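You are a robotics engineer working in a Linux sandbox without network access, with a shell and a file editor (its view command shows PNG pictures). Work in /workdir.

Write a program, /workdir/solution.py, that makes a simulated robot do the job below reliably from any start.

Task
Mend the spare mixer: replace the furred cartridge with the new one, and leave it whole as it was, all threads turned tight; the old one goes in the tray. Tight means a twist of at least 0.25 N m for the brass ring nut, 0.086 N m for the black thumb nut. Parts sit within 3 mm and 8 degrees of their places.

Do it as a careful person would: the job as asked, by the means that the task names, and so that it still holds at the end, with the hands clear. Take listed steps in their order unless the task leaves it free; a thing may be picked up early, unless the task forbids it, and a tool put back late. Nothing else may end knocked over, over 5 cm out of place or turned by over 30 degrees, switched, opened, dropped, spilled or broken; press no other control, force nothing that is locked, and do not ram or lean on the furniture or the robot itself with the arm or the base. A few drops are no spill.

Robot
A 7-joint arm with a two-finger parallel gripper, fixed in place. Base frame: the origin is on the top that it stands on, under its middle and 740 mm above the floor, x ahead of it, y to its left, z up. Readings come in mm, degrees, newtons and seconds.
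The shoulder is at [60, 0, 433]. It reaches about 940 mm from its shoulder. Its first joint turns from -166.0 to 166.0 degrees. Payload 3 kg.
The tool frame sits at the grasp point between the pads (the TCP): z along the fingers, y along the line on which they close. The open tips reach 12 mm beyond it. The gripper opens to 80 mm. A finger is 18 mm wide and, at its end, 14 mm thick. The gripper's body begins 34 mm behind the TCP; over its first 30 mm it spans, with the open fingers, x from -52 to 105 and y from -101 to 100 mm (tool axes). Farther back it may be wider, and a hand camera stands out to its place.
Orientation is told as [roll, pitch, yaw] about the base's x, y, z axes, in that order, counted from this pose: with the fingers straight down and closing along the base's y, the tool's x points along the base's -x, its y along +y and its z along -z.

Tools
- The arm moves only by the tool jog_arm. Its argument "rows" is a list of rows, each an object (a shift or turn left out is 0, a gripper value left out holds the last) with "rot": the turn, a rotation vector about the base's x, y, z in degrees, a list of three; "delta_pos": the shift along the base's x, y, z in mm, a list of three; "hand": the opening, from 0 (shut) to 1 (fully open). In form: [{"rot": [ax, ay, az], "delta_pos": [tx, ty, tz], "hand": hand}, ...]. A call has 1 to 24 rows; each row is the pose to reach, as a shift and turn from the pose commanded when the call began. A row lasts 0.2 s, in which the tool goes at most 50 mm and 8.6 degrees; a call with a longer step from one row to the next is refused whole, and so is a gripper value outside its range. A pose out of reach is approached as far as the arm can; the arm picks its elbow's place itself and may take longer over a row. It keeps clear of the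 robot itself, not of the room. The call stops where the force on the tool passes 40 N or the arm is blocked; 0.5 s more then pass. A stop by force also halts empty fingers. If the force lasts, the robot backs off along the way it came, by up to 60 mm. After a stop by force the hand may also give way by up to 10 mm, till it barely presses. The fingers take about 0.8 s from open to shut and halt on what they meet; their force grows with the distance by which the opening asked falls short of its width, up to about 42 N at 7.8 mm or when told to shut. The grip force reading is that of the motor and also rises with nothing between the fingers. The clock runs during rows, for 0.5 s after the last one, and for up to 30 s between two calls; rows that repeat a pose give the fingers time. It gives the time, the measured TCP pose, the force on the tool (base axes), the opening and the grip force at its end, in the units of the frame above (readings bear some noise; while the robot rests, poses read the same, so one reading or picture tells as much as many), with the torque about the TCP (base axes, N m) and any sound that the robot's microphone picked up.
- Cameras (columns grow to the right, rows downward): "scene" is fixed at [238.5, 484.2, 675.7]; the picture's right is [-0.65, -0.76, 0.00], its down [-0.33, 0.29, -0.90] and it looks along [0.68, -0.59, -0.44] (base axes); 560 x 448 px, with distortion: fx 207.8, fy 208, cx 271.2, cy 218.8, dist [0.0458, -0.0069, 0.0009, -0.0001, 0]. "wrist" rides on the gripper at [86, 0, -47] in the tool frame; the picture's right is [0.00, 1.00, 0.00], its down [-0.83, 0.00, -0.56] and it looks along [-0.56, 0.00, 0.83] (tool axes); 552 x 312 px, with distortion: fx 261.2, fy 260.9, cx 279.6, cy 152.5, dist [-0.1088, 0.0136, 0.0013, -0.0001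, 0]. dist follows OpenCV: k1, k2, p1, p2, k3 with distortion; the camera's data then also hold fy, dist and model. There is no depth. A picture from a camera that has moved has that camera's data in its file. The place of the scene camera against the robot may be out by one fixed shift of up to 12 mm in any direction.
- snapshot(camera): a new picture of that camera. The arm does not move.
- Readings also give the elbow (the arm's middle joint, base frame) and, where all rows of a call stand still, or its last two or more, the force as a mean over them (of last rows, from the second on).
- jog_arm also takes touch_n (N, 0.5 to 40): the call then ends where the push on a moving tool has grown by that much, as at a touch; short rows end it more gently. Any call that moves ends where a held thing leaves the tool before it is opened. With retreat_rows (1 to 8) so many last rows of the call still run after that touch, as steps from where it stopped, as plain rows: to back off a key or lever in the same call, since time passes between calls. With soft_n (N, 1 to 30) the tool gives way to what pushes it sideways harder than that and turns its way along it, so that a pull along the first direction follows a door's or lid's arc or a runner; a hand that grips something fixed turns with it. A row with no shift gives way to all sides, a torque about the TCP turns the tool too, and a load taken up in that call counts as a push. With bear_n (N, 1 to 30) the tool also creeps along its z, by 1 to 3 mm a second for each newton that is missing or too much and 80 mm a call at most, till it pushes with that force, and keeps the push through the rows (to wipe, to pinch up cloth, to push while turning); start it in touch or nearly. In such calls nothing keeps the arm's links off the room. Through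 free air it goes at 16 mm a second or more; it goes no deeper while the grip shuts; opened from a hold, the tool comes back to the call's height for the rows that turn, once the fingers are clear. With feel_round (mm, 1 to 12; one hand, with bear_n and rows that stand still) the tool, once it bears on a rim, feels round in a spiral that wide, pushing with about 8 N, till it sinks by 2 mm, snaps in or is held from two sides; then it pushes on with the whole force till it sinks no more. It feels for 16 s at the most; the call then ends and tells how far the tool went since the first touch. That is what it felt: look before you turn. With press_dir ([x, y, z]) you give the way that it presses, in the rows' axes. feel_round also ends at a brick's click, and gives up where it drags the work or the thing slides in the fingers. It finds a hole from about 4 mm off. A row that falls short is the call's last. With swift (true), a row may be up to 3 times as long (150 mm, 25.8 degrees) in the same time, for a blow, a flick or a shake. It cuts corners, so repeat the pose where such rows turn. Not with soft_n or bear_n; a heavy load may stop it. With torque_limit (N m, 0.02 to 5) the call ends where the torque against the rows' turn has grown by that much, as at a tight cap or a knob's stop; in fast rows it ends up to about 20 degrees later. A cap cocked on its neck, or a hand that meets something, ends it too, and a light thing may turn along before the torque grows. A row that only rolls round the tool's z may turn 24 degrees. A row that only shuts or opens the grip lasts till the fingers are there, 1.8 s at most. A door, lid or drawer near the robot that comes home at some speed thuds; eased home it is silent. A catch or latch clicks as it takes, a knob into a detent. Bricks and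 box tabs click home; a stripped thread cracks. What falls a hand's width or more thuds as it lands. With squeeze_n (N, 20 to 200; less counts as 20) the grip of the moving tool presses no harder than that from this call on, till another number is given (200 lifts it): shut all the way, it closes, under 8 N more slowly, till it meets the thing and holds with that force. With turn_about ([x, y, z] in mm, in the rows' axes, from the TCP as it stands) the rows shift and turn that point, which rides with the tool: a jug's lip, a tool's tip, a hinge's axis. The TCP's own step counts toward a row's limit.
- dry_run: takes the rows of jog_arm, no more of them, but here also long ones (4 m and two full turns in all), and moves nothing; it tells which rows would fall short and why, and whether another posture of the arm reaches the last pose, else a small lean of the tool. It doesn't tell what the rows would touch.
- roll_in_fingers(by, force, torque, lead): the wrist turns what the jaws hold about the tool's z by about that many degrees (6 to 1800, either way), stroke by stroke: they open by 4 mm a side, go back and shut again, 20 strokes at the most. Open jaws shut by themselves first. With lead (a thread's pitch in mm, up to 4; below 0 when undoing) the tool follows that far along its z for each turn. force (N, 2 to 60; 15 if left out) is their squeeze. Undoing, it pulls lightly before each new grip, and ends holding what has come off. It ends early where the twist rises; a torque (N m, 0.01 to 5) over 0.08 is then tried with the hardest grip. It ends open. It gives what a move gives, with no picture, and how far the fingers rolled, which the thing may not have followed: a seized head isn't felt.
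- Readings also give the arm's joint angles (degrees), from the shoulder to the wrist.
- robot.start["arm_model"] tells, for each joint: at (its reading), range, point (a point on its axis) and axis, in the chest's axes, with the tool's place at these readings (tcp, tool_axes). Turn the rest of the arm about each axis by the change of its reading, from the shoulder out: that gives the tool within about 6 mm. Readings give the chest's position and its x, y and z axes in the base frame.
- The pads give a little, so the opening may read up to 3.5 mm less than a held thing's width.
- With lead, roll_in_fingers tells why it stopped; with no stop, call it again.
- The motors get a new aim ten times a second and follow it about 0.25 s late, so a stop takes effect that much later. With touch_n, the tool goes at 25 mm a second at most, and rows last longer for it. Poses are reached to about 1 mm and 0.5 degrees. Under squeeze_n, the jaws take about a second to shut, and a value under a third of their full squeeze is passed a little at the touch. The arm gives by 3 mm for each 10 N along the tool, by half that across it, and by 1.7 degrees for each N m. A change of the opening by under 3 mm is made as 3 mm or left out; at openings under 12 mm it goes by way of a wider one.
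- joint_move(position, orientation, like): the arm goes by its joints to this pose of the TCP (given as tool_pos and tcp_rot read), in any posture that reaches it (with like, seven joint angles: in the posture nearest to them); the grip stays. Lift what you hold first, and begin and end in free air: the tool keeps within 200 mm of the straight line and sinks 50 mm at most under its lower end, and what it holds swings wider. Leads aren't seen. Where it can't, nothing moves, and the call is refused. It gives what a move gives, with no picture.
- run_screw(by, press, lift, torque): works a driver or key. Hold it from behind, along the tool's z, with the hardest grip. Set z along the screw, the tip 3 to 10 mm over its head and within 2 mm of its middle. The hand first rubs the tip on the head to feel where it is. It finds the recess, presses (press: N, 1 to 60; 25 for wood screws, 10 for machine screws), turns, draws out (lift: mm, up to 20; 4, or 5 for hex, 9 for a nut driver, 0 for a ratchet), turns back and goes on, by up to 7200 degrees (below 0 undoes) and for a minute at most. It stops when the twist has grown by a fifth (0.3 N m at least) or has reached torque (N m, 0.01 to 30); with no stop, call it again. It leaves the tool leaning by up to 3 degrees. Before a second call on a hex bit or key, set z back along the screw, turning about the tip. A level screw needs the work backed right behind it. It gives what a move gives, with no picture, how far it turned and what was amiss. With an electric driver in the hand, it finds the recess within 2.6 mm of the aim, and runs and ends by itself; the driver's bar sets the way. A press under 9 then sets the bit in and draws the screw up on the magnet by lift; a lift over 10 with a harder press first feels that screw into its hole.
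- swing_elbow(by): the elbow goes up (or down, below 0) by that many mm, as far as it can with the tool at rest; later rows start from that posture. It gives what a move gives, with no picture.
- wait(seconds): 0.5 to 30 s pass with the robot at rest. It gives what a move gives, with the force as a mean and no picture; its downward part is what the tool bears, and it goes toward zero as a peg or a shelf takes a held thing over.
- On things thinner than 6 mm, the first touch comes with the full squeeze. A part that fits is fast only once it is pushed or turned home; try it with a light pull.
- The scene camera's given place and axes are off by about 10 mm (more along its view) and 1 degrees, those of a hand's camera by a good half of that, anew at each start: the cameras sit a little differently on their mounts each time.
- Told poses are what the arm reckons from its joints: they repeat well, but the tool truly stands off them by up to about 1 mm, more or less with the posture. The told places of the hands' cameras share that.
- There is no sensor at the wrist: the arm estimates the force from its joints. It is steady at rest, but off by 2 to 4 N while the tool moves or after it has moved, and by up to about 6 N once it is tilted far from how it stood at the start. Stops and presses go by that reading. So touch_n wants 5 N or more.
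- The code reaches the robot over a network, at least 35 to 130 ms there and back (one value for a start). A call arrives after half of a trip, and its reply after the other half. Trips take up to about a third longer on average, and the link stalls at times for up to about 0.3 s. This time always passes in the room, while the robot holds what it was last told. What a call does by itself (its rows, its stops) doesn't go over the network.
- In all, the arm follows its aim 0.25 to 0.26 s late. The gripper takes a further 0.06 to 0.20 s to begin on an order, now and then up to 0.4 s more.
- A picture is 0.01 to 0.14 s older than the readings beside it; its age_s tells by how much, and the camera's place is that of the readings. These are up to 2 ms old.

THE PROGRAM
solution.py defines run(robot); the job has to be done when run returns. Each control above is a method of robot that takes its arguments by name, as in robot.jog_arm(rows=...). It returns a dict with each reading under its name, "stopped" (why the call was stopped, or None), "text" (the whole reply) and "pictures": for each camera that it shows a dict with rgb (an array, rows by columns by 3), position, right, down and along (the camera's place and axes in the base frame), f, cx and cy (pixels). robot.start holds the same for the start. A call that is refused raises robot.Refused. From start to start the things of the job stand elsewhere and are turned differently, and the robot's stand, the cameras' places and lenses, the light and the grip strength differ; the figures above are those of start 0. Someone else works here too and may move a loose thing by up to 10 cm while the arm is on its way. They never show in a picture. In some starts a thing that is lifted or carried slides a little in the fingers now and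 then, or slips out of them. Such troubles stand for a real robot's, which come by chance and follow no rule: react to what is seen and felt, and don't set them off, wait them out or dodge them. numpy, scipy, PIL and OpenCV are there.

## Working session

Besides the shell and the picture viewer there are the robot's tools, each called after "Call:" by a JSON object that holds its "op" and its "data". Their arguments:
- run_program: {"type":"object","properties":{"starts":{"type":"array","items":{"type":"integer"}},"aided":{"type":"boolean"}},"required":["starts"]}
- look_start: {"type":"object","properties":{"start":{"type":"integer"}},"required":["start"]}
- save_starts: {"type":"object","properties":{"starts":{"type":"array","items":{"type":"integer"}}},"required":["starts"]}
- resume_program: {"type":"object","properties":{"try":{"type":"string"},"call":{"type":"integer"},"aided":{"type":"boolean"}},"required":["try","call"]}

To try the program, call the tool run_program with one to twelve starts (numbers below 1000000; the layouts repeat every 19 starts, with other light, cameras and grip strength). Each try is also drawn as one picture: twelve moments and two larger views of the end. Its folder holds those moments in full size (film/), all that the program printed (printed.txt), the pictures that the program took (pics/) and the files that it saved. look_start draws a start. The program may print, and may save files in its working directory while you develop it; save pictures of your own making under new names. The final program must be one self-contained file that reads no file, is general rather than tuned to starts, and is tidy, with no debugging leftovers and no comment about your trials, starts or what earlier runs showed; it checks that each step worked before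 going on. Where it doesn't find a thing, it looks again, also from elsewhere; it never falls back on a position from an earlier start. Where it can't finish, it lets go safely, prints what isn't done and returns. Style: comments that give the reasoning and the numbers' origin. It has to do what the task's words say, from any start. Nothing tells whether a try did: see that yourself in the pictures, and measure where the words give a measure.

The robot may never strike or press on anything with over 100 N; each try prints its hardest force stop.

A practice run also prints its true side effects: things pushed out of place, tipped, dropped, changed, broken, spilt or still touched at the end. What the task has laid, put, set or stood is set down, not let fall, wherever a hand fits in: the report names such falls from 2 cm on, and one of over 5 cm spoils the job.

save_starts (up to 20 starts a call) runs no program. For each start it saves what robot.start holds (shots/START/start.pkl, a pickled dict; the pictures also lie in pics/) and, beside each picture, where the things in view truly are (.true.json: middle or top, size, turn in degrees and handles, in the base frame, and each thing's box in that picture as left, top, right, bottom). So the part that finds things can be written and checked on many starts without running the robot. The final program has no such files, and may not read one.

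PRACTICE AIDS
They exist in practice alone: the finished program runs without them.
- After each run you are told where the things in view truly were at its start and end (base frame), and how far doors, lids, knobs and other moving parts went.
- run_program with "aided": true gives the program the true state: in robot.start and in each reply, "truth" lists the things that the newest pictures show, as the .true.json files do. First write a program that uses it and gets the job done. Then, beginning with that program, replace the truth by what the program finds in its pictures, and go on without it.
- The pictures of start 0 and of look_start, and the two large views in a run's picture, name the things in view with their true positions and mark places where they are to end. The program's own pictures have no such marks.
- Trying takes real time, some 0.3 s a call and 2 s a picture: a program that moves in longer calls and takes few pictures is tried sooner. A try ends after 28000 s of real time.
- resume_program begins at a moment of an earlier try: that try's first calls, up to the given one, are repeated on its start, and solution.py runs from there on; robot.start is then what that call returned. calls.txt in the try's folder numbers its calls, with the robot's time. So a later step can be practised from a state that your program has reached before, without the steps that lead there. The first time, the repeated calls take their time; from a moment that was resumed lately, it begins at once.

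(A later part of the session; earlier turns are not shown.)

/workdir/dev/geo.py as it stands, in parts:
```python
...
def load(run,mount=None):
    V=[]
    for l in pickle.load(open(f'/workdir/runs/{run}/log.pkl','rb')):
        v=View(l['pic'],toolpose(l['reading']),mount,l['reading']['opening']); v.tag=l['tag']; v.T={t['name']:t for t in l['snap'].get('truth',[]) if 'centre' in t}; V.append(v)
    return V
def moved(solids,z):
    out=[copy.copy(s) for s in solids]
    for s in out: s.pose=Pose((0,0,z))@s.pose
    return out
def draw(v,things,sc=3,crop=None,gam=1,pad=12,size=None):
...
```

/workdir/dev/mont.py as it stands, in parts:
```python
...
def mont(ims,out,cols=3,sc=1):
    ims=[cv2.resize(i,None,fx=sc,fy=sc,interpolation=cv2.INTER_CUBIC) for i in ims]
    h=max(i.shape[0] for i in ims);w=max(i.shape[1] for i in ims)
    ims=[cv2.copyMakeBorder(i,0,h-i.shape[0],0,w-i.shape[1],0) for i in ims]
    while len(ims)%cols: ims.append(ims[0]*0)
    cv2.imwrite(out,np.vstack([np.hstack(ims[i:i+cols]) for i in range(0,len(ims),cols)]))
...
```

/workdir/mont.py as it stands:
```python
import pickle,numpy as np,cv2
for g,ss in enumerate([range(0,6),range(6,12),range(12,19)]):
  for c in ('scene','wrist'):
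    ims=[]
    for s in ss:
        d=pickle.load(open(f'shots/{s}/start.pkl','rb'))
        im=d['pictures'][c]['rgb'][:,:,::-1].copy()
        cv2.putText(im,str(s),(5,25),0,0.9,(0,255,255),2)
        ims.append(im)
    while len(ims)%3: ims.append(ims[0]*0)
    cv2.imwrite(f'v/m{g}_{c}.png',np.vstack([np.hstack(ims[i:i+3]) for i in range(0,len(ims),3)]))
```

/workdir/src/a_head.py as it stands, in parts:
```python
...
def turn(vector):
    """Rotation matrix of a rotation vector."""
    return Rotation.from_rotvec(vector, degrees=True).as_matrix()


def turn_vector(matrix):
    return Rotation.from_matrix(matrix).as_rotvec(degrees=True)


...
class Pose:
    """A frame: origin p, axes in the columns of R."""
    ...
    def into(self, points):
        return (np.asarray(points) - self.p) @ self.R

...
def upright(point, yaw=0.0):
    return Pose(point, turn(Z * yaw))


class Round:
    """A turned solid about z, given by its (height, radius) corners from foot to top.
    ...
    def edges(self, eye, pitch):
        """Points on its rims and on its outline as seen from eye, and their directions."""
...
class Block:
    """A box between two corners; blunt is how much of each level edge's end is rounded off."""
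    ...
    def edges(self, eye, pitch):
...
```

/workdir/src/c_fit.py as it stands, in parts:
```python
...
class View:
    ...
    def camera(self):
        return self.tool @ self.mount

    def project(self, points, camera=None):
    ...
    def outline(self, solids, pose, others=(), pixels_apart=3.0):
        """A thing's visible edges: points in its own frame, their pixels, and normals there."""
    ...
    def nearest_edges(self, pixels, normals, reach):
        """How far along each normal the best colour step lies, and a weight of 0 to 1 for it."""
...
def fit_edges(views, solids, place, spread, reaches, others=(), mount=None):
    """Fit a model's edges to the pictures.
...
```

```bash
cd /workdir && cat src/c_fit.py dev/geo.py dev/g1.py dev/base.py dev/mont.py
```

```text
# -------------------------------------------------------------------- seeing

class View:
    """One picture. For the hand camera, mount is its pose in the tool frame."""

    def __init__(self, picture, tool=None, mount=None, opening=0.0):
        self.rgb = picture["rgb"].astype(np.float32)
        self.soft = cv2.GaussianBlur(self.rgb, (0, 0), 0.7)
        self.size = np.array(self.rgb.shape[1::-1])
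        self.focal = np.array([picture["f"], picture.get("fy", picture["f"])])
        self.middle = np.array([picture["cx"], picture["cy"]])
        self.dist = np.array(picture.get("dist", np.zeros(5)), float)
        told = Pose(picture["position"], Rotation.from_matrix(
            np.c_[picture["right"], picture["down"], picture["along"]]).as_matrix())
        self.tool = tool or Pose()
        self.mount = mount or self.tool.inverse() @ told
        self.fingers = finger_solids(opening) if tool else []

    @property
    def camera(self):
        return self.tool @ self.mount

    def project(self, points, camera=None):
        q = (camera or self.camera).into(points)
        depth = np.maximum(q[..., 2], 1.0)
        x, y = np.clip(q[..., 0] / depth, -3, 3), np.clip(q[..., 1] / depth, -3, 3)
        k1, k2, p1, p2, k3 = self.dist
        rr = np.minimum(x * x + y * y, 4.0)      # the lens polynomial folds back far outside
        gain = 1 + rr * (k1 + rr * (k2 + rr * k3))
        u = x * gain + 2 * p1 * x * y + p2 * (rr + 2 * x * x)
        v = y * gain + p1 * (rr + 2 * y * y) + 2 * p2 * x * y
        return np.stack([u, v], -1) * self.focal + self.middle

    def on_level(self, pixels, z):
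        """Where the rays through these pixels meet the level z."""
        lens = np.array([[self.focal[0], 0, self.middle[0]],
                         [0, self.focal[1], self.middle[1]], [0, 0, 1]])
        flat = cv2.undistortPointsIter(np.array(pixels, float).reshape(-1, 1, 2), lens, self.dist,
                                       None, None, (cv2.TERM_CRITERIA_COUNT, 30, 0))[:, 0]
        camera = self.camera
        rays = np.c_[flat, np.ones(len(flat))] @ camera.R.T
        return camera.p + rays * ((z - camera.p[2]) / np.minimum(rays[:, 2:], -1e-3))

    def frames(self, pixels, border=3):
        return np.all((pixels >= border) & (pixels <= self.size - 1 - border), axis=-1)

    def sample(self, pixels, image=None):
        image = self.soft if image is None else image
        where = [pixels[..., 1], pixels[..., 0]]
        return np.stack([ndimage.map_coordinates(layer, where, order=1, mode="nearest")
                         for layer in np.atleast_3d(image).transpose(2, 0, 1)], -1)

    def sees(self, points, things=()):
        """Which points are in the picture and not behind a finger or one of the (solids, pose)."""
        seen = self.frames(self.project(points))
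        eye = self.camera.p
        for finger in self.fingers:
            a, b = self.tool.into(points), self.tool.into(eye)
            t = np.sort([(side - a) / (b - a + 1e-9) for side in (finger.low, finger.high)], axis=0)
            seen &= np.maximum(t[0].max(-1), 0) > np.minimum(t[1].min(-1), 1)
        if things:
            rays = eye - points[seen]
            rays /= np.linalg.norm(rays, axis=1, keepdims=True)
            walk = points[seen, None] + rays[:, None] * np.geomspace(1, 220, 40)[:, None]
            clear = np.ones(len(rays), bool)
            for solids, pose in things:
                local = pose.into(walk)
                for solid in solids:
                    clear &= ~solid.holds(local).any(1)
            seen[seen] = clear
        return seen

    def outline(self, solids, pose, others=(), pixels_apart=3.0):
        """A thing's visible edges: points in its own frame, their pixels, and normals there."""
        eye = pose.into(self.camera.p)
        points, ways = [], []
        for solid in solids:
            far = np.linalg.norm(solid.edges(eye, 1e3)[0].mean(0) - eye)
            found = solid.edges(eye, pixels_apart * far / self.focal[0])
            points.append(found[0])
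            ways.append(found[1])
        points, ways = np.vstack(points), np.vstack(ways)
        seen = self.sees(pose.out(points), [(solids, pose), *others])
        points, ways = points[seen], ways[seen]
        pixels = self.project(pose.out(points))
        along = self.project(pose.out(points + 0.1 * ways)) - pixels
        along /= np.linalg.norm(along, axis=1, keepdims=True) + 1e-12
        return points, pixels, along[:, ::-1] * (1, -1)

    def nearest_edges(self, pixels, normals, reach):
        """How far along each normal the best colour step lies, and a weight of 0 to 1 for it."""
        steps = np.arange(-reach - 1, reach + 1.25, 0.5)
        line = pixels[:, None] + normals[:, None] * steps[:, None]
        side = normals[:, None, ::-1] * (1, -1)
        colours = (self.sample(line - side) + self.sample(line) + self.sample(line + side)) / 3
        slope = np.linalg.norm(colours[:, 3:] - colours[:, :-3], axis=-1) / 1.5
        steps = (steps[3:] + steps[:-3]) / 2
        inner = slope[:, 1:-1]
        peaks = (inner >= slope[:, :-2]) & (inner >= slope[:, 2:])
        # A near edge counts for more than a strong one: reflections on chrome are strong too.
        merit = peaks * inner / (inner + 8) * np.exp(-(steps[1:-1] / reach) ** 2)
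        rows, best = np.arange(len(pixels)), merit.argmax(1) + 1
        a, b, c = slope[rows, best - 1], slope[rows, best], slope[rows, best + 1]
        offsets = steps[best] + 0.25 * np.clip((a - c) / np.minimum(a - 2 * b + c, -1e-6), -1, 1)
        # Grain alone gives slopes of up to about 2 grey levels a pixel.
        return offsets, np.clip((b - 2) / 5, 0, 1) * (merit.max(1) > 0)


def fit_edges(views, solids, place, spread, reaches, others=(), mount=None):
    """Fit a model's edges to the pictures.

    place(x) gives the model's pose for the unknowns x, which start at 0 and are
    expected within spread; mount(x), if given, the camera's. reaches are the search
    widths in pixels, round by round. Gives x and the share of the model's visible
    edges that then lie on an edge of the pictures.
    """
    spread = np.array(spread, float)
    x = np.zeros(len(spread))

    def misses(x, matches):
        pose = place(x)
        return np.concatenate([
            np.sum((view.project(pose.out(points), mount and view.tool @ mount(x)) - found) * normals, 1)
            for view, points, found, normals in matches])

    for reach in reaches:
        matches, weights = [], []
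        for view in views:
            if mount:
                view.mount = mount(x)
            points, pixels, normals = view.outline(solids, place(x), others)
            offsets, weight = view.nearest_edges(pixels, normals, reach)
            matches.append((view, points, pixels + normals * offsets[:, None], normals))
            weights.append(weight)
        weights = np.concatenate(weights)
        if len(weights) < 12:
            return x, 0.0
        miss = misses(x, matches)
        slopes = np.stack([(misses(x + step, matches) - miss) / 0.01
                           for step in 0.01 * np.eye(len(x))], 1)
        change = np.zeros(len(x))
        for scale in np.geomspace(reach, max(0.4, reach / 5), 6):
            trust = weights / (1 + ((miss + slopes @ change) / scale) ** 2) ** 2
            change = -np.linalg.solve(slopes.T @ (slopes * trust[:, None]) + np.diag(spread ** -2),
                                      slopes.T @ (trust * miss) + x / spread ** 2)
        x = x + change
    return x, float(np.mean(np.minimum(1, 2 * weights) * (np.abs(miss + slopes @ change) < 0.8)))
import sys,pickle,glob,json,copy
sys.path.insert(0,'/workdir/dev')
for f in sorted(glob.glob('/workdir/src/[a-f]_*.py')): exec(compile(open(f).read(),f,'exec'))
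from mont import mont
R0=np.diag([-1.,1,-1])
def toolpose(r): return Pose(r['tool_pos'],Rotation.from_euler('xyz',r['tcp_rot'],degrees=True).as_matrix()@R0)
def load(run,mount=None):
    V=[]
    for l in pickle.load(open(f'/workdir/runs/{run}/log.pkl','rb')):
        v=View(l['pic'],toolpose(l['reading']),mount,l['reading']['opening']); v.tag=l['tag']; v.T={t['name']:t for t in l['snap'].get('truth',[]) if 'centre' in t}; V.append(v)
    return V
def moved(solids,z):
    out=[copy.copy(s) for s in solids]
    for s in out: s.pose=Pose((0,0,z))@s.pose
    return out
def draw(v,things,sc=3,crop=None,gam=1,pad=12,size=None):
    im=(255*(v.rgb[:,:,::-1]/255)**gam).astype('u1'); P=[v.outline(s,p)[1] for s,p in things]; A=np.vstack(P) if P else np.zeros((0,2))
    if crop is None: crop=(0,0,*v.size)
    if crop=='auto':
        if not len(A): A=np.array([[0,0],v.size])
        c=(A.min(0)+A.max(0))/2; h=(A.max(0)-A.min(0)).max()/2+pad; crop=(max(0,int(c[0]-h)),max(0,int(c[1]-h)),int(c[0]+h),int(c[1]+h))
        if size: sc=size/(2*h)
    im=cv2.resize(im[crop[1]:crop[3],crop[0]:crop[2]],None,fx=sc,fy=sc,interpolation=cv2.INTER_CUBIC)
    for q in (A-crop[:2]+.5)*sc-.5: cv2.circle(im,(int(round(q[0]*4)),int(round(q[1]*4))),4,(0,255,0),-1,16,2)
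    return im
exec(open('dev/geo.py').read())
V=load('002_start3')[:6]
def whole(): return BOARD+BODY+moved(COLLAR,113.2)+moved(LEVER,146)+moved(THUMB_NUT,167)
m0=V[0].mount
mount=lambda x: Pose(m0.p+x[3:6],turn(x[6:9])@m0.R)
place=lambda x: upright([290+x[0],370+x[1],0],90+x[2])
x,s=fit_edges(V,BOARD,place,[.5,.5,.5,5,5,5,.7,.7,.7],[10,6,3,2],[(whole(),place([0,0,0]))],mount); print(x.round(2),s)
m0=mount(x)
x,s=fit_edges(V,whole(),place,[.5,.5,.5,5,5,5,.7,.7,.7],[4,3,2,2],[(SPOUT,place([0,0,0]))],mount); print(x.round(2),s)
m=mount(x); pickle.dump((m.p,m.R),open('dev/m3.pkl','wb'))
mont([draw(V[i],[(whole()+SPOUT,place(x))],4,(190,0,430,270),.7) for i in (0,3)],'v/a.png',2)
import numpy as np, cv2, pickle, time, json
from scipy.spatial.transform import Rotation as Rot
R0=np.diag([-1.,1.,-1.]); Z=np.array([0,0,1.])
def rz(a): return Rot.from_euler('z',a,degrees=True).as_matrix()
def ry(a): return Rot.from_euler('y',a,degrees=True).as_matrix()
def pose_of(r):
    return np.array(r['tool_pos'],float), Rot.from_euler('xyz',r['tcp_rot'],degrees=True).as_matrix()@R0
def att(yaw,pitch=0): return rz(yaw)@ry(pitch)@R0
def wrap(a): return (a+180)%360-180
def unit(v): v=np.asarray(v,float); return v/np.linalg.norm(v)
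class A:
    def __init__(s,robot):
        s.r=robot; s.last=robot.start if 'tool_pos' in robot.start else robot.wait(seconds=0.5); s.sync(); s.log=[]
    def say(s,tag,r=None):
        r=r or s.last
        ex=[l for l in r['text'].split('\n') if not l.startswith(('elbow','chest','joint','time_s','tool_pos','tcp_rot','contact_force','ft_torque','opening','grip_force','mean force','stops so'))]
        print(tag,'|t',r.get('time_s'),'p',*r.get('tool_pos'),'r',*r.get('tcp_rot'),'F',*r.get('contact_force'),'T',*r.get('ft_torque'),'o',r.get('opening'),'g',r.get('grip_force'),'q3',r['joint angles'][2],*[e[:90] for e in ex])
    def sync(s):
        s.p,s.R=pose_of(s.last)
        y=np.degrees(np.arctan2(-s.R[0,1],s.R[1,1])); g=np.degrees(np.arctan2(s.p[1],s.p[0]-60))-s.last['joint angles'][6]
        s.yaw=g+wrap(y-g); m=rz(-y)@s.R@R0; s.pitch=np.degrees(np.arctan2(m[0,2],m[2,2]))
        if abs(s.pitch)<1.5: s.pitch=0
    @property
    def at(s): return np.array(s.last['tool_pos'],float)
    def rows(s,poses,tag=None,**kw):
        """poses: (p,yaw,pitch,hand)"""
        for k in range(0,len(poses),24):
            ch=poses[k:k+24]; rows=[]
            for p,y,pi,h in ch:
                q=dict(delta_pos=list(map(float,p-s.p)),rot=list(map(float,Rot.from_matrix(att(y,pi)@s.R.T).as_rotvec(degrees=True))))
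                if h is not None: q['hand']=float(h/80)
                rows.append(q)
            s.last=s.r.jog_arm(rows=rows,**kw)
            s.p,s.yaw,s.pitch=np.array(p,float),y,pi; s.R=att(y,pi)
            if 'out of reach' in s.last['text'] or 'passed its limit' in s.last['text']:
                s.say('SHORT'); raise RuntimeError('short')
            if s.last['stopped']:
                s.sync(); break
        if tag or s.last['stopped']: s.say(str(tag)+' '+str(np.round(p,1)))
        return s.last
    def go(s,p=None,yaw=None,pitch=None,hand=None,step=40,astep=8,hold=0,tag=None,**kw):
        p=s.p if p is None else np.asarray(p,float); yaw=s.yaw if yaw is None else yaw; pitch=s.pitch if pitch is None else pitch
        n=max(1,int(np.ceil(max(np.linalg.norm(p-s.p)/step,np.hypot(yaw-s.yaw,pitch-s.pitch)/astep))))
        P=[(s.p+(p-s.p)*i/n,s.yaw+(yaw-s.yaw)*i/n,s.pitch+(pitch-s.pitch)*i/n,hand) for i in range(1,n+1)]
        return s.rows(P+[P[-1]]*hold,tag,**kw)
    def relax(s):
        q=s.last['joint angles']; az=float(np.degrees(np.arctan2(s.p[1],s.p[0]-60)))
        o=Rot.from_matrix(s.R@R0).as_euler('xyz',degrees=True)
        s.last=s.r.joint_move(position=list(map(float,s.p)),orientation=list(map(float,o)),like=[az,float(q[1]*np.cos(np.radians(q[2]))),0,q[3],0,q[5],float(az-s.yaw)]); s.say('relax')
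    def snap(s,tag,cam='wrist'):
        r=s.r.snapshot(camera=cam)
        pic=r['pictures'][cam]
        s.log.append(dict(tag=tag,pic=pic,reading={k:v for k,v in s.last.items() if k!='pictures'},snap={k:v for k,v in r.items() if k!='pictures'}))
        return r
    def save(s): pickle.dump(s.log,open('log.pkl','wb'))
def truth(r): return {t['name']:t for t in r.get('truth',[])}
def tell(r,*names):
    for n,t in truth(r).items():
        if any(k in n for k in names): print('      T',n,t.get('centre'),t.get('size'),'yaw',t.get('yaw'),'tilt',t.get('tilt'),t.get('foot_top_z'))
def run(robot):
    a=A(robot)
    try: script(a,robot)
    finally: a.save()
import sys,pickle,cv2,numpy as np
def mont(ims,out,cols=3,sc=1):
    ims=[cv2.resize(i,None,fx=sc,fy=sc,interpolation=cv2.INTER_CUBIC) for i in ims]
    h=max(i.shape[0] for i in ims);w=max(i.shape[1] for i in ims)
    ims=[cv2.copyMakeBorder(i,0,h-i.shape[0],0,w-i.shape[1],0) for i in ims]
    while len(ims)%cols: ims.append(ims[0]*0)
    cv2.imwrite(out,np.vstack([np.hstack(ims[i:i+cols]) for i in range(0,len(ims),cols)]))
if __name__=='__main__':
    L=pickle.load(open(sys.argv[1]+'/log.pkl','rb'))
    idx=eval(sys.argv[2]); cols=int(sys.argv[3]); sc=float(sys.argv[4])
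    crop=eval(sys.argv[6]) if len(sys.argv)>6 else None
    ims=[]
    for i in idx:
        im=L[i]['pic']['rgb'][:,:,::-1].copy()
        if crop: im=im[crop[1]:crop[3],crop[0]:crop[2]].copy()
        im=cv2.resize(im,None,fx=sc,fy=sc,interpolation=cv2.INTER_CUBIC)
        cv2.putText(im,f"{i} {L[i]['tag']}",(3,14),0,0.5,(0,255,255),1); ims.append(im)
    mont(ims,'v/'+sys.argv[5]+'.png',cols,1)
```

```bash
cd /workdir && python dev/mont.py runs/012_start20 "range(10)" 3 1.1 a && ls runs && python - <<'E'
import pickle
for r in ['002','005','006','007','008','009','010']:
    L=pickle.load(open(f'runs/{r}_start3/log.pkl','rb'))
    print(r,[(i,l['tag']) for i,l in enumerate(L)])
E
```

```text
002_start3
003_start3
004_start3
005_start3
006_start3
007_start3
008_start3
009_start3
010_start3
011_start3
012_start19
012_start20
012_start21
012_start23
012_start24
012_start25
012_start28
012_start29
012_start30
012_start31
002 [(0, 'm0_56'), (1, 'm45_56'), (2, 'm90_56'), (3, 'm90_89'), (4, 'm180_56'), (5, 'm180_35'), (6, 'l-105'), (7, 'l105'), (8, 'l-140_60'), (9, 'l0_60'), (10, 'l140_60'), (11, 'cf180'), (12, 'cf120'), (13, 'cf60'), (14, 'cf0'), (15, 'c0'), (16, 'c-45')]
005 [(0, 'nut held'), (1, 'nut low'), (2, 'nut set'), (3, 'nut parked'), (4, 'lever'), (5, 'lever open'), (6, 'lever grip'), (7, 'lever up'), (8, 'lever set'), (9, 'lever parked'), (10, 'collar'), (11, 'collar open'), (12, 'collar grip'), (13, 'collar up')]
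006 [(0, 'collar set'), (1, 'collar parked'), (2, 'ring'), (3, 'ring grip'), (4, 'ring pull'), (5, 'ring pull'), (6, 'ring pull'), (7, 'ring pull'), (8, 'ring pull'), (9, 'ring held')]
007 [(0, 'ring set'), (1, 'ring parked'), (2, 'old'), (3, 'old225'), (4, 'old180'), (5, 'old grip'), (6, 'old up'), (7, 'old set'), (8, 'old parked'), (9, 'empty180'), (10, 'empty90'), (11, 'empty240'), (12, 'new'), (13, 'new open'), (14, 'new grip'), (15, 'new over'), (16, 'new in')]
008 [(0, 'new in'), (1, 'new in'), (2, 'ring on'), (3, 'ring on'), (4, 'ring on'), (5, 'ring on'), (6, 'ring on'), (7, 'ring on')]
009 [(0, 'collar on'), (1, 'collar on'), (2, 'lever'), (3, 'lever'), (4, 'lever'), (5, 'nut')]
010 [(0, 'nut'), (1, 'nut on'), (2, 'nut on'), (3, 'nut on'), (4, 'nut on')]
```

View /workdir/v/a.png

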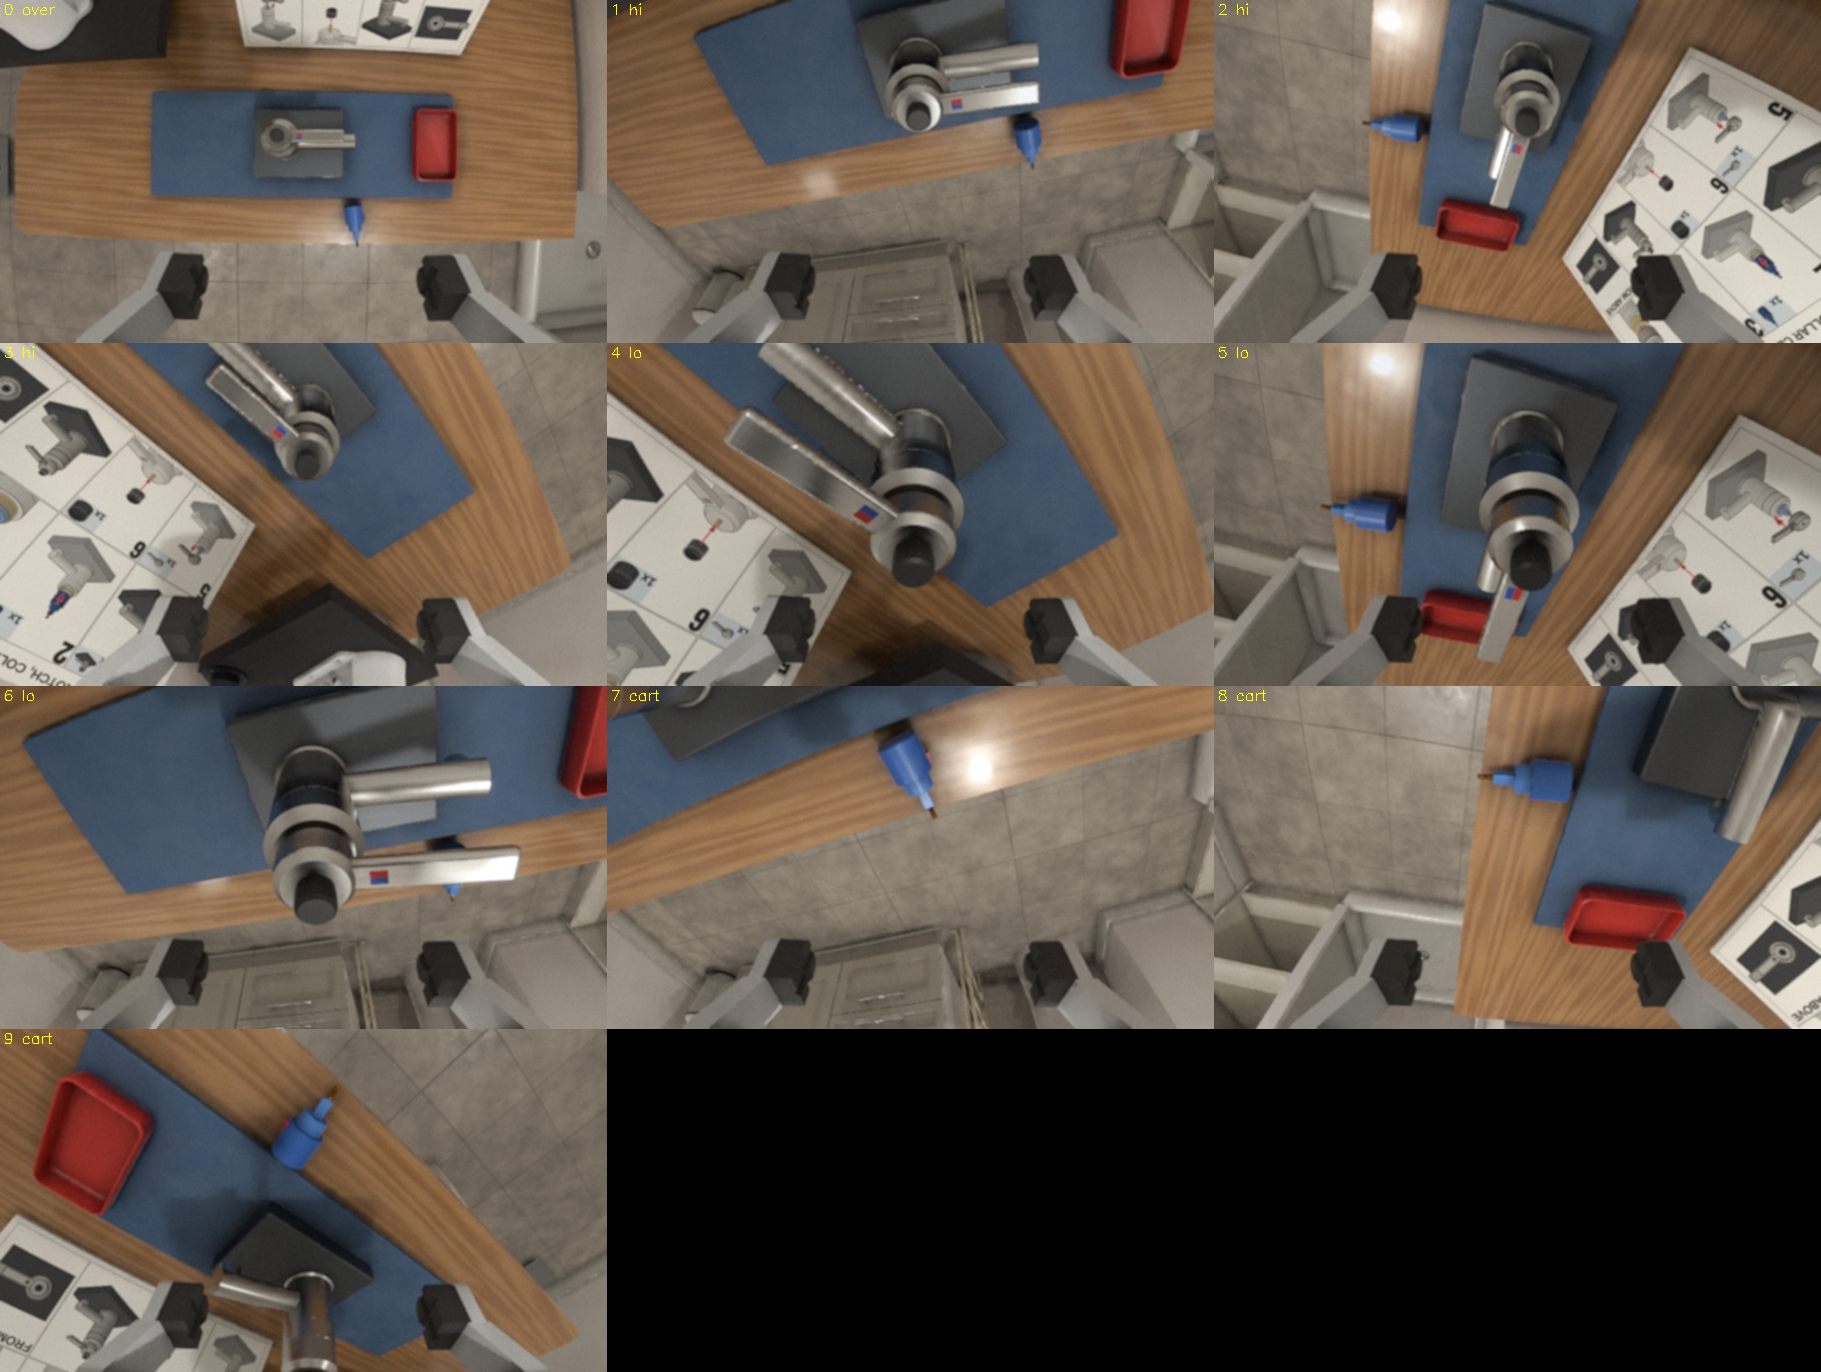

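```bash
cd /workdir && cat > dev/lay.py <<'E'
import json,glob,numpy as np,pickle
def lay(s):
    T={}
    for f in glob.glob(f'/workdir/shots/{s}/pics/*.true.json'):
        d=json.load(open(f)); d=d if isinstance(d,list) else d.get('things',d)
        for t in d:
            if isinstance(t,dict) and 'centre' in t: T[t['name']]=t
    return T
if __name__=='__main__':
  for s in range(19):
    T=lay(s); n=np.array(T['black thumb nut']['centre'] if 'black thumb nut' in T else T['chrome collar']['centre'],float)
    d=np.array(T['tap parts board']['centre'])-n; y=np.degrees(np.arctan2(d[1],d[0])); c,sn=np.cos(np.radians(y)),np.sin(np.radians(y))
    uv=lambda p:(round((p[0]-n[0])*c+(p[1]-n[1])*sn),round(-(p[0]-n[0])*sn+(p[1]-n[1])*c))
    st=pickle.load(open(f'/workdir/shots/{s}/start.pkl','rb'))
    k=T.get('new cartridge'); l=T.get('tap leaflet')
    print(s,'mixer',n[:2],'yaw',round(y),'r',round(np.hypot(n[0]-60,n[1])),'az',round(np.degrees(np.arctan2(n[1],n[0]-60))),'shoulder',uv([60,0]),'cart',k and (uv(k['centre']),k['centre'][2],k.get('yaw'),round(np.hypot(k['centre'][0]-60,k['centre'][1]))),'tray',uv(T['tray']['centre']),round(np.hypot(T['tray']['centre'][0]-60,T['tray']['centre'][1])),'leaf',l and (uv(l['centre']),l.get('yaw')),'tool',np.round(st['tool_pos']))
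E
python dev/lay.py; python - <<'E'
import pickle
s=pickle.load(open('/workdir/shots/3/start.pkl','rb'))
print(s['arm_model']); print(s['joint angles'], s['tool_pos'], s['chest position'], s['chest axes'])
E
```

```text
{'at': [71.94, -11.14, 1.71, 143.32, 0.45, 47.81, 73.31], 'range': [[-164.0, 164.0], [-99.0, 99.0], [-164.0, 164.0], [6.0, 174.0], [-164.0, 164.0], [-33.0, 179.0], [-209.0, 119.0]], 'point': [[60.0, 0.0, 0.0], [60.0, 0.0, 0.0], [41.1, -58.0, 310.1], [63.8, 19.7, 326.0], [160.8, 345.5, 129.2], [160.8, 345.5, 129.2], [186.0, 429.8, 22.2]], 'axis': [[0.0, 0.0, 1.0], [-0.9507, 0.31, 0.0], [-0.0599, -0.1836, 0.9812], [-0.9594, 0.282, -0.0058], [0.2127, 0.7097, -0.6716], [-0.9579, 0.2871, 0.0001], [-0.0001, 0.0, -1.0]], 'slides': [False, False, False, False, False, False, False], 'tcp': [186.0, 429.8, -77.8], 'tool_axes': [[-1.0, 0.0, 0.0001], [0.0, 1.0, 0.0], [-0.0001, 0.0, -1.0]]}
[71.9, -11.1, 1.7, 143.3, 0.4, 47.8, 73.3] [186.1, 429.8, 355.3] [0.1, -0.1, 433.0] [[1.0, -0.0002, 0.0], [0.0002, 1.0, 0.0], [0.0, 0.0, 1.0]]Traceback (most recent call last):
  File "/workdir/dev/lay.py", line 16, in <module>
    print(s,'mixer',n[:2],'yaw',round(y),'r',round(np.hypot(n[0]-60,n[1])),'az',round(np.degrees(np.arctan2(n[1],n[0]-60))),'shoulder',uv([60,0]),'cart',k and (uv(k['centre']),k['centre'][2],k.get('yaw'),round(np.hypot(k['centre'][0]-60,k['centre'][1]))),'tray',uv(T['tray']['centre']),round(np.hypot(T['tray']['centre'][0]-60,T['tray']['centre'][1])),'leaf',l and (uv(l['centre']),l.get('yaw')),'tool',np.round(st['tool_pos']))
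                                                                                                                                                                                                                                                                         ~^^^^^^^^
KeyError: 'tray'
```

```bash
cd /workdir && sed -i "s/'tray',uv(T\['tray'\]\['centre'\]),round(np.hypot(T\['tray'\]\['centre'\]\[0\]-60,T\['tray'\]\['centre'\]\[1\]))/'tray','tray' in T and (uv(T['tray']['centre']),round(np.hypot(T['tray']['centre'][0]-60,T['tray']['centre'][1])))/" dev/lay.py && python dev/lay.py
```

```text
0 mixer [467. 198.] yaw 45 r 453 az 26 shoulder (-428, 148) cart ((136, -129), 40.0, 30.0, 629) tray False leaf None tool [522.  62. 354.]
1 mixer [290. 420.] yaw 90 r 479 az 61 shoulder (-420, 230) cart ((131, -151), 17.0, 97.0, 670) tray False leaf None tool [304. 432. 437.]Traceback (most recent call last):
  File "/workdir/dev/lay.py", line 12, in <module>
    d=np.array(T['tap parts board']['centre'])-n; y=np.degrees(np.arctan2(d[1],d[0])); c,sn=np.cos(np.radians(y)),np.sin(np.radians(y))
               ~^^^^^^^^^^^^^^^^^^^
KeyError: 'tap parts board'
```

```bash
cd /workdir && ls shots/2/pics shots/0/pics; head -c 1500 shots/2/pics/*scene.true.json; ls shots/2; ls pics | head
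```

```text
shots/0/pics:
000_scene.json
000_scene.png
000_scene.true.json
000_wrist.json
000_wrist.png
000_wrist.true.json

shots/2/pics:
000_scene.json
000_scene.png
000_scene.true.json
000_wrist.json
000_wrist.png
000_wrist.true.json
{"time_s": 0.0, "things": [{"name": "new cartridge", "centre": [361.0, 598.0, 40.0], "size": [38.0, 35.0, 80.0], "yaw": 49.0, "tilt": 0, "foot_top_z": [0.0, 80.0], "box": [419, 244, 429, 257]}, {"name": "chrome tap lever", "centre": [240.0, 503.0, 161.0], "size": [107.0, 40.0, 30.0], "yaw": 90.0, "tilt": 0, "foot_top_z": [146.0, 176.0], "box": [395, 223, 409, 237]}, {"name": "chrome collar", "centre": [240.0, 470.0, 127.0], "size": [53.0, 53.0, 28.0], "yaw": 90.0, "tilt": 0, "foot_top_z": [113.0, 142.0], "box": [391, 233, 404, 243]}, {"name": "black thumb nut", "centre": [240.0, 470.0, 174.0], "size": [18.0, 18.0, 14.0], "yaw": 90.0, "tilt": 0, "foot_top_z": [167.0, 181.0]}, {"name": "tray", "top": [240.0, 745.0, 14.0], "size": [72.0, 124.0], "yaw": 90.0}, {"name": "tap leaflet", "centre": [-146.0, 555.0, 133.0], "size": [420.0, 193.0, 265.0], "yaw": 103.0, "tilt": 0, "foot_top_z": [0.0, 265.0], "box": [335, 175, 357, 243]}]}pics
start.pkl
```

```bash
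cd /workdir && cat > dev/lay.py <<'E'
import json,glob,numpy as np,pickle
def lay(s):
    T={}
    for f in glob.glob(f'/workdir/shots/{s}/pics/*.true.json'):
        for t in json.load(open(f))['things']:
            t.setdefault('centre',t.get('top')); T[t['name']]=t
    return T
def frame(s):
    T=lay(s%19); n=np.array(T['black thumb nut']['centre'] if 'black thumb nut' in T else T['chrome collar']['centre'],float)
    return n*[1,1,0],T['chrome tap lever']['yaw']
if __name__=='__main__':
  for s in range(19):
    T=lay(s); n,y=frame(s); c,sn=np.cos(np.radians(y)),np.sin(np.radians(y))
    uv=lambda p:(round((p[0]-n[0])*c+(p[1]-n[1])*sn),round(-(p[0]-n[0])*sn+(p[1]-n[1])*c)); rr=lambda p:round(np.hypot(p[0]-60,p[1]))
    st=pickle.load(open(f'/workdir/shots/{s}/start.pkl','rb'))
    k=T.get('new cartridge'); l=T.get('tap leaflet'); t=T.get('tray')
    print(s,'mixer',n[:2],'yaw',round(y),'r',rr(n),'az',round(np.degrees(np.arctan2(n[1],n[0]-60))),'sh',uv([60,0]),'cart',k and (uv(k['centre']),k['centre'][2],k.get('yaw'),rr(k['centre'])),'tray',t and (uv(t['centre']),rr(t['centre'])),'leaf',l and (uv(l['centre']),l.get('yaw')),'tool',np.round(st['tool_pos']))
E
python dev/lay.py
```

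```text
0 mixer [467. 198.] yaw 45 r 453 az 26 sh (-428, 148) cart ((136, -129), 40.0, 30.0, 629) tray ((275, 1), 718) leaf None tool [522.  62. 354.]
1 mixer [290. 420.] yaw 90 r 479 az 61 sh (-420, 230) cart ((131, -151), 17.0, 97.0, 670) tray ((275, 0), 732) leaf None tool [304. 432. 437.]
2 mixer [240. 470.] yaw 90 r 503 az 69 sh (-470, 180) cart ((128, -121), 40.0, 49.0, 669) tray ((275, 0), 766) leaf ((85, 386), 103.0) tool [-13. 432. 422.]
3 mixer [290. 370.] yaw 90 r 436 az 58 sh (-370, 230) cart ((158, -136), 40.0, 115.0, 642) tray ((275, 0), 685) leaf ((121, 351), 80.0) tool [186. 430. 355.]
4 mixer [240. 370.] yaw 90 r 411 az 64 sh (-370, 180) cart ((188, -157), 19.0, -89.0, 652) tray ((275, 0), 670) leaf ((78, 403), 95.0) tool [146. 436. 411.]
5 mixer [340. 420.] yaw 90 r 505 az 56 sh (-420, 280) cart ((20, 96), 50.0, 68.0, 477) tray ((275, 0), 749) leaf None tool [407. 264. 438.]
6 mixer [340. 470.] yaw 90 r 547 az 59 sh (-470, 280) cart ((167, -5), 50.0, 27.0, 698) tray ((275, 0), 796) leaf ((-27, 275), 94.0) tool [380. 355. 389.]
7 mixer [190. 470.] yaw 90 r 488 az 75 sh (-470, 130) cart ((167, -62), 50.0, 29.0, 665) tray ((275, 0), 756) leaf ((82, 390), 93.0) tool [ 57. 511. 353.]
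8 mixer [340. 420.] yaw 90 r 505 az 56 sh (-420, 280) cart ((121, -131), 40.0, 86.0, 679) tray ((275, 0), 749) leaf ((143, 339), 82.0) tool [125. 379. 447.]
9 mixer [140. 420.] yaw 90 r 428 az 79 sh (-420, 80) cart ((164, 3), 50.0, -155.0, 589) tray ((275, 0), 700) leaf ((9, 383), 75.0) tool [ 77. 516. 383.]
10 mixer [467. 198.] yaw 45 r 453 az 26 sh (-428, 148) cart ((236, -124), 40.0, 62.0, 718) tray ((275, 1), 718) leaf ((-66, 230), 54.0) tool [489.  61. 369.]
11 mixer [325. 269.] yaw 45 r 378 az 45 sh (-378, -3) cart ((165, -97), 50.0, 62.0, 550) tray ((275, -1), 653) leaf None tool [477.  -7. 355.]
12 mixer [290. 420.] yaw 90 r 479 az 61 sh (-420, 230) cart ((175, -149), 16.0, 86.0, 705) tray ((274, -20), 738) leaf None tool [508. 234. 356.]
13 mixer [325. 339.] yaw 45 r 430 az 52 sh (-427, -52) cart ((213, -135), 40.0, -156.0, 645) tray ((276, 0), 705) leaf ((163, 350), 62.0) tool [154. 491. 370.]
14 mixer [502. 163.] yaw 45 r 471 az 20 sh (-428, 197) cart ((164, -89), 50.0, 105.0, 657) tray ((274, 0), 729) leaf ((8, 382), 59.0) tool [277. 357. 453.]
15 mixer [502.  92.] yaw 45 r 451 az 12 sh (-378, 247) cart ((156, -93), 50.0, -9.0, 633) tray ((275, -1), 698) leaf None tool [538.  66. 412.]
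16 mixer [240. 370.] yaw 90 r 411 az 64 sh (-370, 180) cart ((196, 7), 50.0, 84.0, 592) tray ((275, 0), 670) leaf ((85, 335), 72.0) tool [194. 411. 422.]
17 mixer [240. 470.] yaw 90 r 503 az 69 sh (-470, 180) cart ((224, -119), 40.0, 148.0, 756) tray ((275, 0), 766) leaf ((68, 284), 98.0) tool [ 40. 531. 416.]
18 mixer [290. 470.] yaw 90 r 523 az 64 sh (-470, 230) cart ((175, -123), 40.0, 180.0, 735) tray ((275, 0), 780) leaf None tool [177. 404. 453.]
```

```bash
cd /workdir && cat > dev/g2.py <<'E'
exec(open('dev/geo.py').read())
from lay import frame
import time
def whole(): return BOARD+[Round((30, 26.5), (113, 26.5))]+moved(COLLAR,113.2)+moved(LEVER[:1],146)+moved(THUMB_NUT,167)
occ=[Block((-55,-60,10),(108,60,30))]+SPOUT+moved(LEVER,146)+[Block((236,-65,10),(314,65,38))]
out={}
for st in (19,20,21,23,24,25,28,29,30,31):
    V=load(f'012_start{st}')[:7]; n,y=frame(st); t0=time.time()
    told=m0=V[0].mount
    mount=lambda x: Pose(m0.p+x[3:6],turn(x[6:9])@m0.R)
    place=lambda x: upright(n+[x[0],x[1],0],y+x[2])
    x,s=fit_edges(V,BOARD,place,[.5,.5,.5,5,5,5,.7,.7,.7],[10,6,3,2],[(whole()+occ,place([0,0,0]))],mount)
    m0=mount(x)
    x,s=fit_edges(V,whole(),place,[2,2,1,5,5,5,.7,.7,.7],[4,3,2,2],[(occ,place([0,0,0]))],mount)
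    m=mount(x); print(st,x[:3].round(2),(m.p-told.p).round(2),turn_vector(m.R@told.R.T).round(2),round(s,2),round(time.time()-t0,1))
    out[st]=(m.p,m.R,place(x).p,place(x).R)
V=load('002_start3')[:6]; p,R=pickle.load(open('dev/m3.pkl','rb')); out[3]=(p,R,np.array([290,370,0.]),turn(Z*90))
pickle.dump(out,open('dev/cal.pkl','wb'))
E
python dev/g2.py
```

```text
19 [-0.27 -0.15  0.04] [ 6.63 -0.98  1.  ] [-0.45  0.16 -0.37] 0.67 0.9
20 [ 0.2  -0.18  0.11] [ 4.76 -3.98 -7.48] [ 0.1  -0.96 -0.8 ] 0.66 0.9
21 [-0.64  0.41 -0.31] [-0.34  6.1   2.2 ] [ 0.26 -0.97  0.18] 0.66 0.9
23 [-0.24 -0.11 -0.11] [-4.33 -1.62  4.77] [-0.13  0.03  0.21] 0.67 0.9
24 [-1.51  0.48  0.74] [ -0.42   2.82 -10.28] [-0.1  -0.57 -0.47] 0.66 0.9
25 [ 0.34 -0.43 -0.12] [ 9.51 -1.99  3.24] [-0.58 -0.54  0.34] 0.68 0.9
28 [ 0.1  -0.22  0.02] [ 4.08 -0.37 -2.47] [ 0.19 -0.26  0.22] 0.68 0.9
29 [-0.22  0.19 -0.05] [-3.79 -2.22  6.73] [-0.65 -0.    0.15] 0.67 0.9
30 [ 0.06 -0.05  0.01] [ -9.25 -10.3    6.18] [-0.09 -0.71 -0.58] 0.63 1.0
31 [-0.07  0.43 -0.05] [  2.84  -0.91 -13.01] [-0.21 -0.79 -0.21] 0.7 0.8
```

```bash
cd /workdir && cat >> dev/geo.py <<'E'
from scipy.spatial import cKDTree
def cal(st):
    p,R,q,S=pickle.load(open('/workdir/dev/cal.pkl','rb'))[st]; return Pose(p,R),Pose(q,S)
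def fitdims(make,P,items,reaches=(3,2,2),prior=3):
    """items: (view,pose,others)"""
    P=dict(P); K=list(P)
    for reach in reaches:
        J=[];r=[];W=[]
        for v,pose,oth in items:
            S=make(**P); pts,px,nm=v.outline(S,pose,oth,2)
            if not len(pts): continue
            off,w=v.nearest_edges(px,nm,reach); eye=pose.into(v.camera.p)
            def near(S):
                E=[s.edges(eye,.3) for s in S]; D=np.vstack([e[0] for e in E]); T=np.vstack([e[1] for e in E]); i=cKDTree(D).query(pts)[1]
                q=D[i]+T[i]*np.sum((pts-D[i])*T[i],1)[:,None]; return np.sum((v.project(pose.out(q))-px)*nm,1)
            b=near(S); J.append(np.stack([(near(make(**{**P,k:P[k]+.1}))-b)/.1 for k in K],1)); r.append(-off); W.append(w)
        J=np.vstack(J); r=np.concatenate(r); W=np.concatenate(W); d=np.zeros(len(K))
        for sc in np.geomspace(reach,max(.4,reach/5),6):
            t=W/(1+((r+J@d)/sc)**2)**2; H=J.T@(J*t[:,None])+np.eye(len(K))/prior**2; d=-np.linalg.solve(H,J.T@(t*r))
        for k,x in zip(K,d): P[k]+=x
    sd=np.sqrt(np.diag(np.linalg.inv(H)))
    print(' '.join(f'{k}={P[k]:.1f}({s:.1f})' for k,s in zip(K,sd)),'score',np.mean(np.minimum(1,2*W)*(abs(r+J@d)<.8)).round(2)); return P
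E
cat > dev/g3.py <<'E'
exec(open('dev/geo.py').read())
items=[]
for st in (19,20,23,28,31):
    m,pose=cal(st)
    items+=[(v,pose,[]) for v in load(f'012_start{st}',m)[1:7]]
m,pose=cal(3); items+=[(v,pose,[]) for v in load('002_start3',m)[:6]]
def make(b0,b1,bw,bz,fr,fz,r,c1,c2,cr,h1,h2,hr,hr2,nr,nz,sz,sa,sr,sl,lz,la,lw,ll,lt):
    return [Block((b0,-bw,10),(b1,bw,bz),blunt=3),Round((bz,fr),(fz,fr)),Round((fz,r),(c1,r),(c2,cr)),Round((146,hr),(h1,hr),(h2,hr2)),Round((h2,nr),(nz,nr)),
            Round((20,sr),(sl,sr),pose=Pose((0,0,sz),turn(Y*(90-sa)))),Block((18,-lw,-lt),(ll,lw,0),pose=Pose((0,0,lz),turn(Y*-la)))]
P=dict(b0=-55,b1=105,bw=60,bz=26,fr=29,fz=30,r=26.5,c1=136.2,c2=141.6,cr=21,h1=163,h2=167,hr=20,hr2=16,nr=9,nz=180.5,sz=70,sa=10,sr=11,sl=118,lz=161,la=10,lw=8,ll=88,lt=6)
P=fitdims(make,P,items,(8,5,3,2,2))
mont([draw(items[i][0],[(make(**P),items[i][1])],crop='auto',gam=.7,size=620) for i in (9,10,11,30,32,35)],'v/a.png',3)
E
time python dev/g3.py
```

```text
b0=-53.4(0.0) b1=104.9(0.1) bw=59.1(0.0) bz=34.6(0.1) fr=29.2(0.1) fz=33.1(3.0) r=27.2(0.0) c1=135.9(0.1) c2=142.0(0.1) cr=21.5(0.0) h1=163.3(0.0) h2=167.6(0.0) hr=19.9(0.0) hr2=16.2(0.0) nr=9.1(0.0) nz=179.9(0.0) sz=67.2(0.3) sa=11.5(0.2) sr=11.2(0.0) sl=117.4(0.1) lz=159.2(0.1) la=10.2(0.1) lw=8.3(0.0) ll=87.2(0.0) lt=3.5(0.1) score 0.71
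real	0m26.806s
user	0m26.438s
sys	0m0.138s
```

View /workdir/v/a.png

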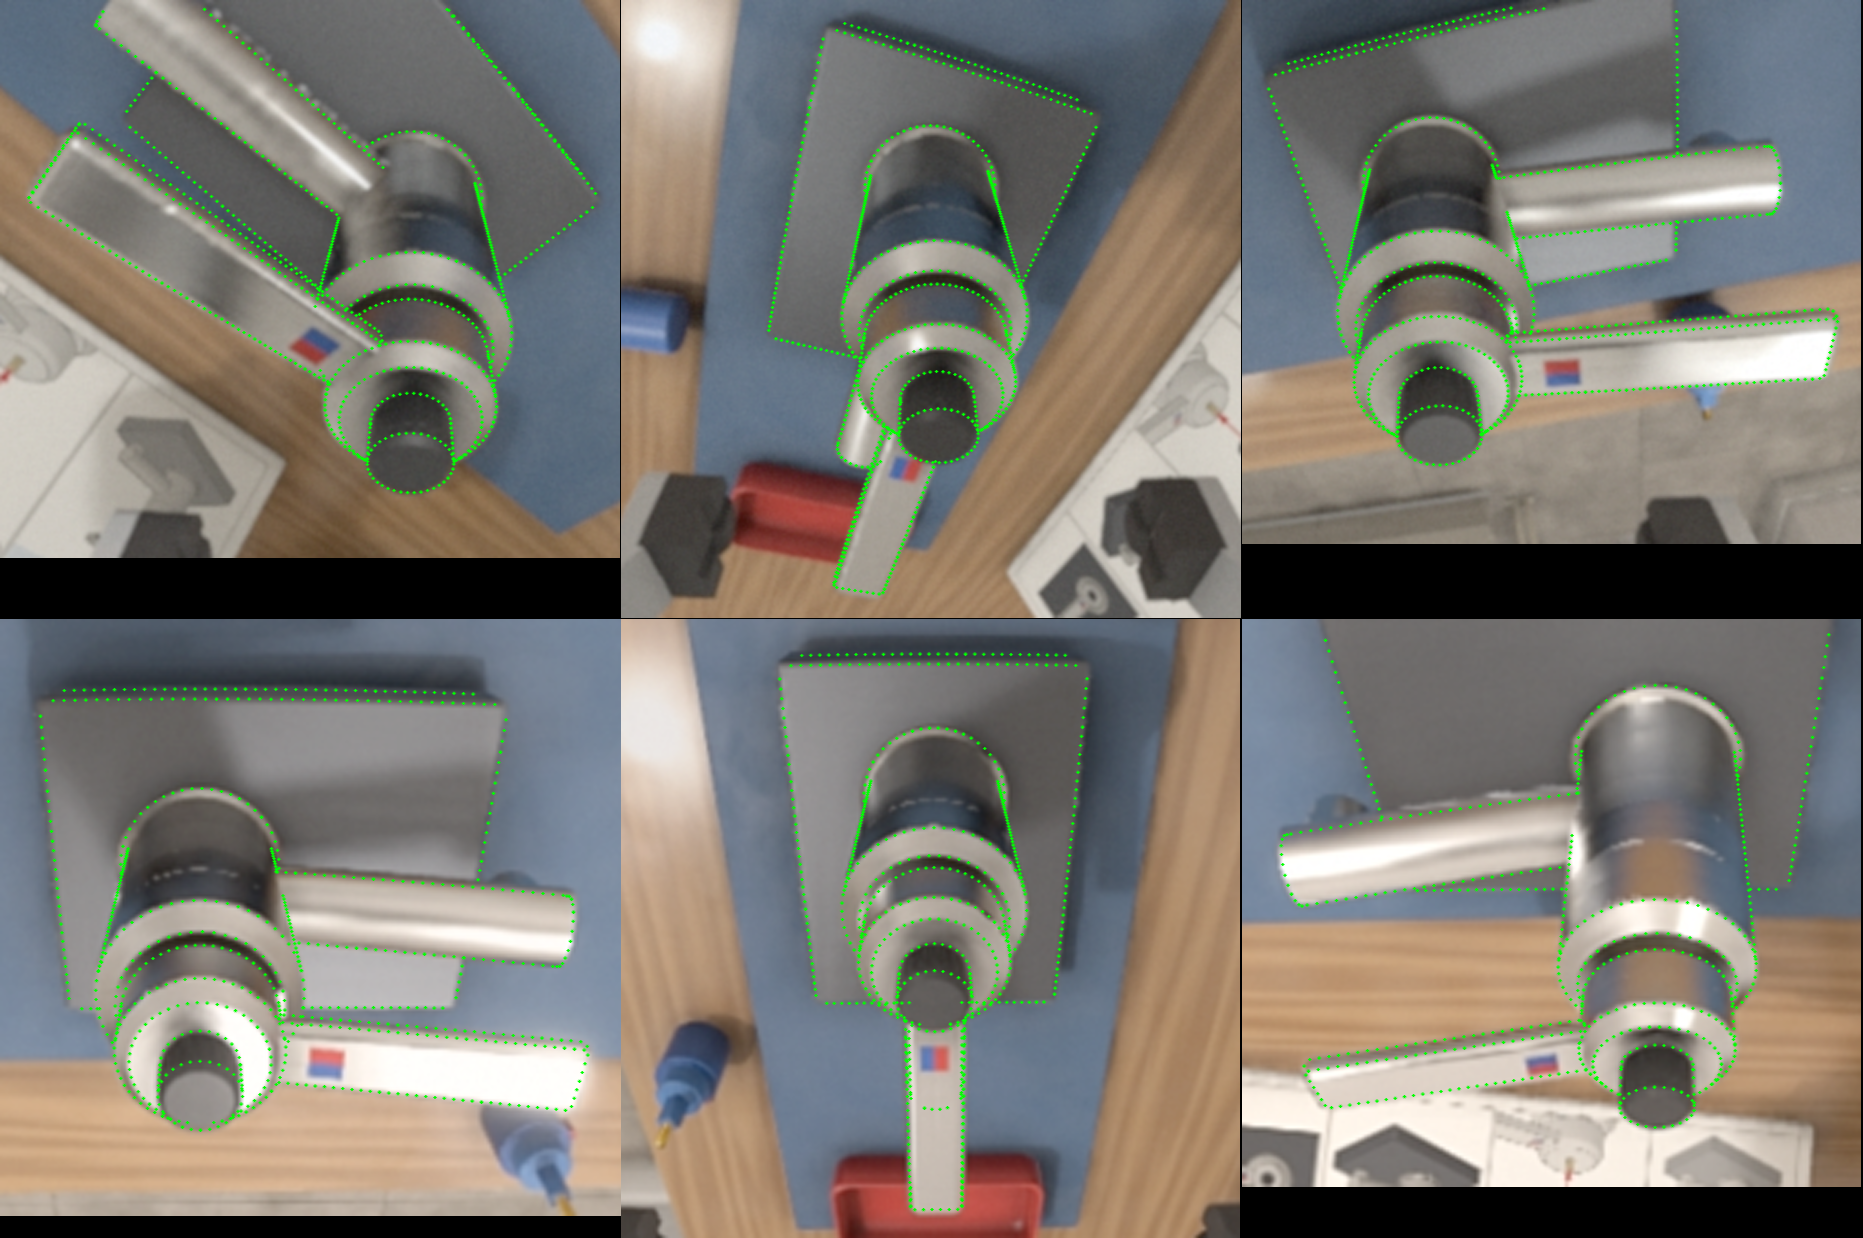

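```bash
cd /workdir && cat > dev/g4.py <<'E'
exec(open('dev/geo.py').read())
m,pose=cal(3)
A={r:load(r+'_start3',m) for r in ('005','006','007','008','009','010')}
sel=[('005',0),('005',3),('005',4),('005',7),('005',9),('005',10),('005',13),('006',1),('006',2),('006',9),('007',1),('007',2),('007',6),('007',8),('007',9),('007',10),('007',12),('007',15)]
ims=[]
for r,i in sel:
    v=A[r][i]; im=draw(v,[],2,(190,40,380,300),.8); cv2.putText(im,f'{r} {i} {v.tag} z{v.tool.p[2]:.0f}',(3,14),0,.5,(0,255,255)); ims.append(im)
mont(ims,'v/a.png',6,.85)
E
python dev/g4.py
```

```text
(no output)
```

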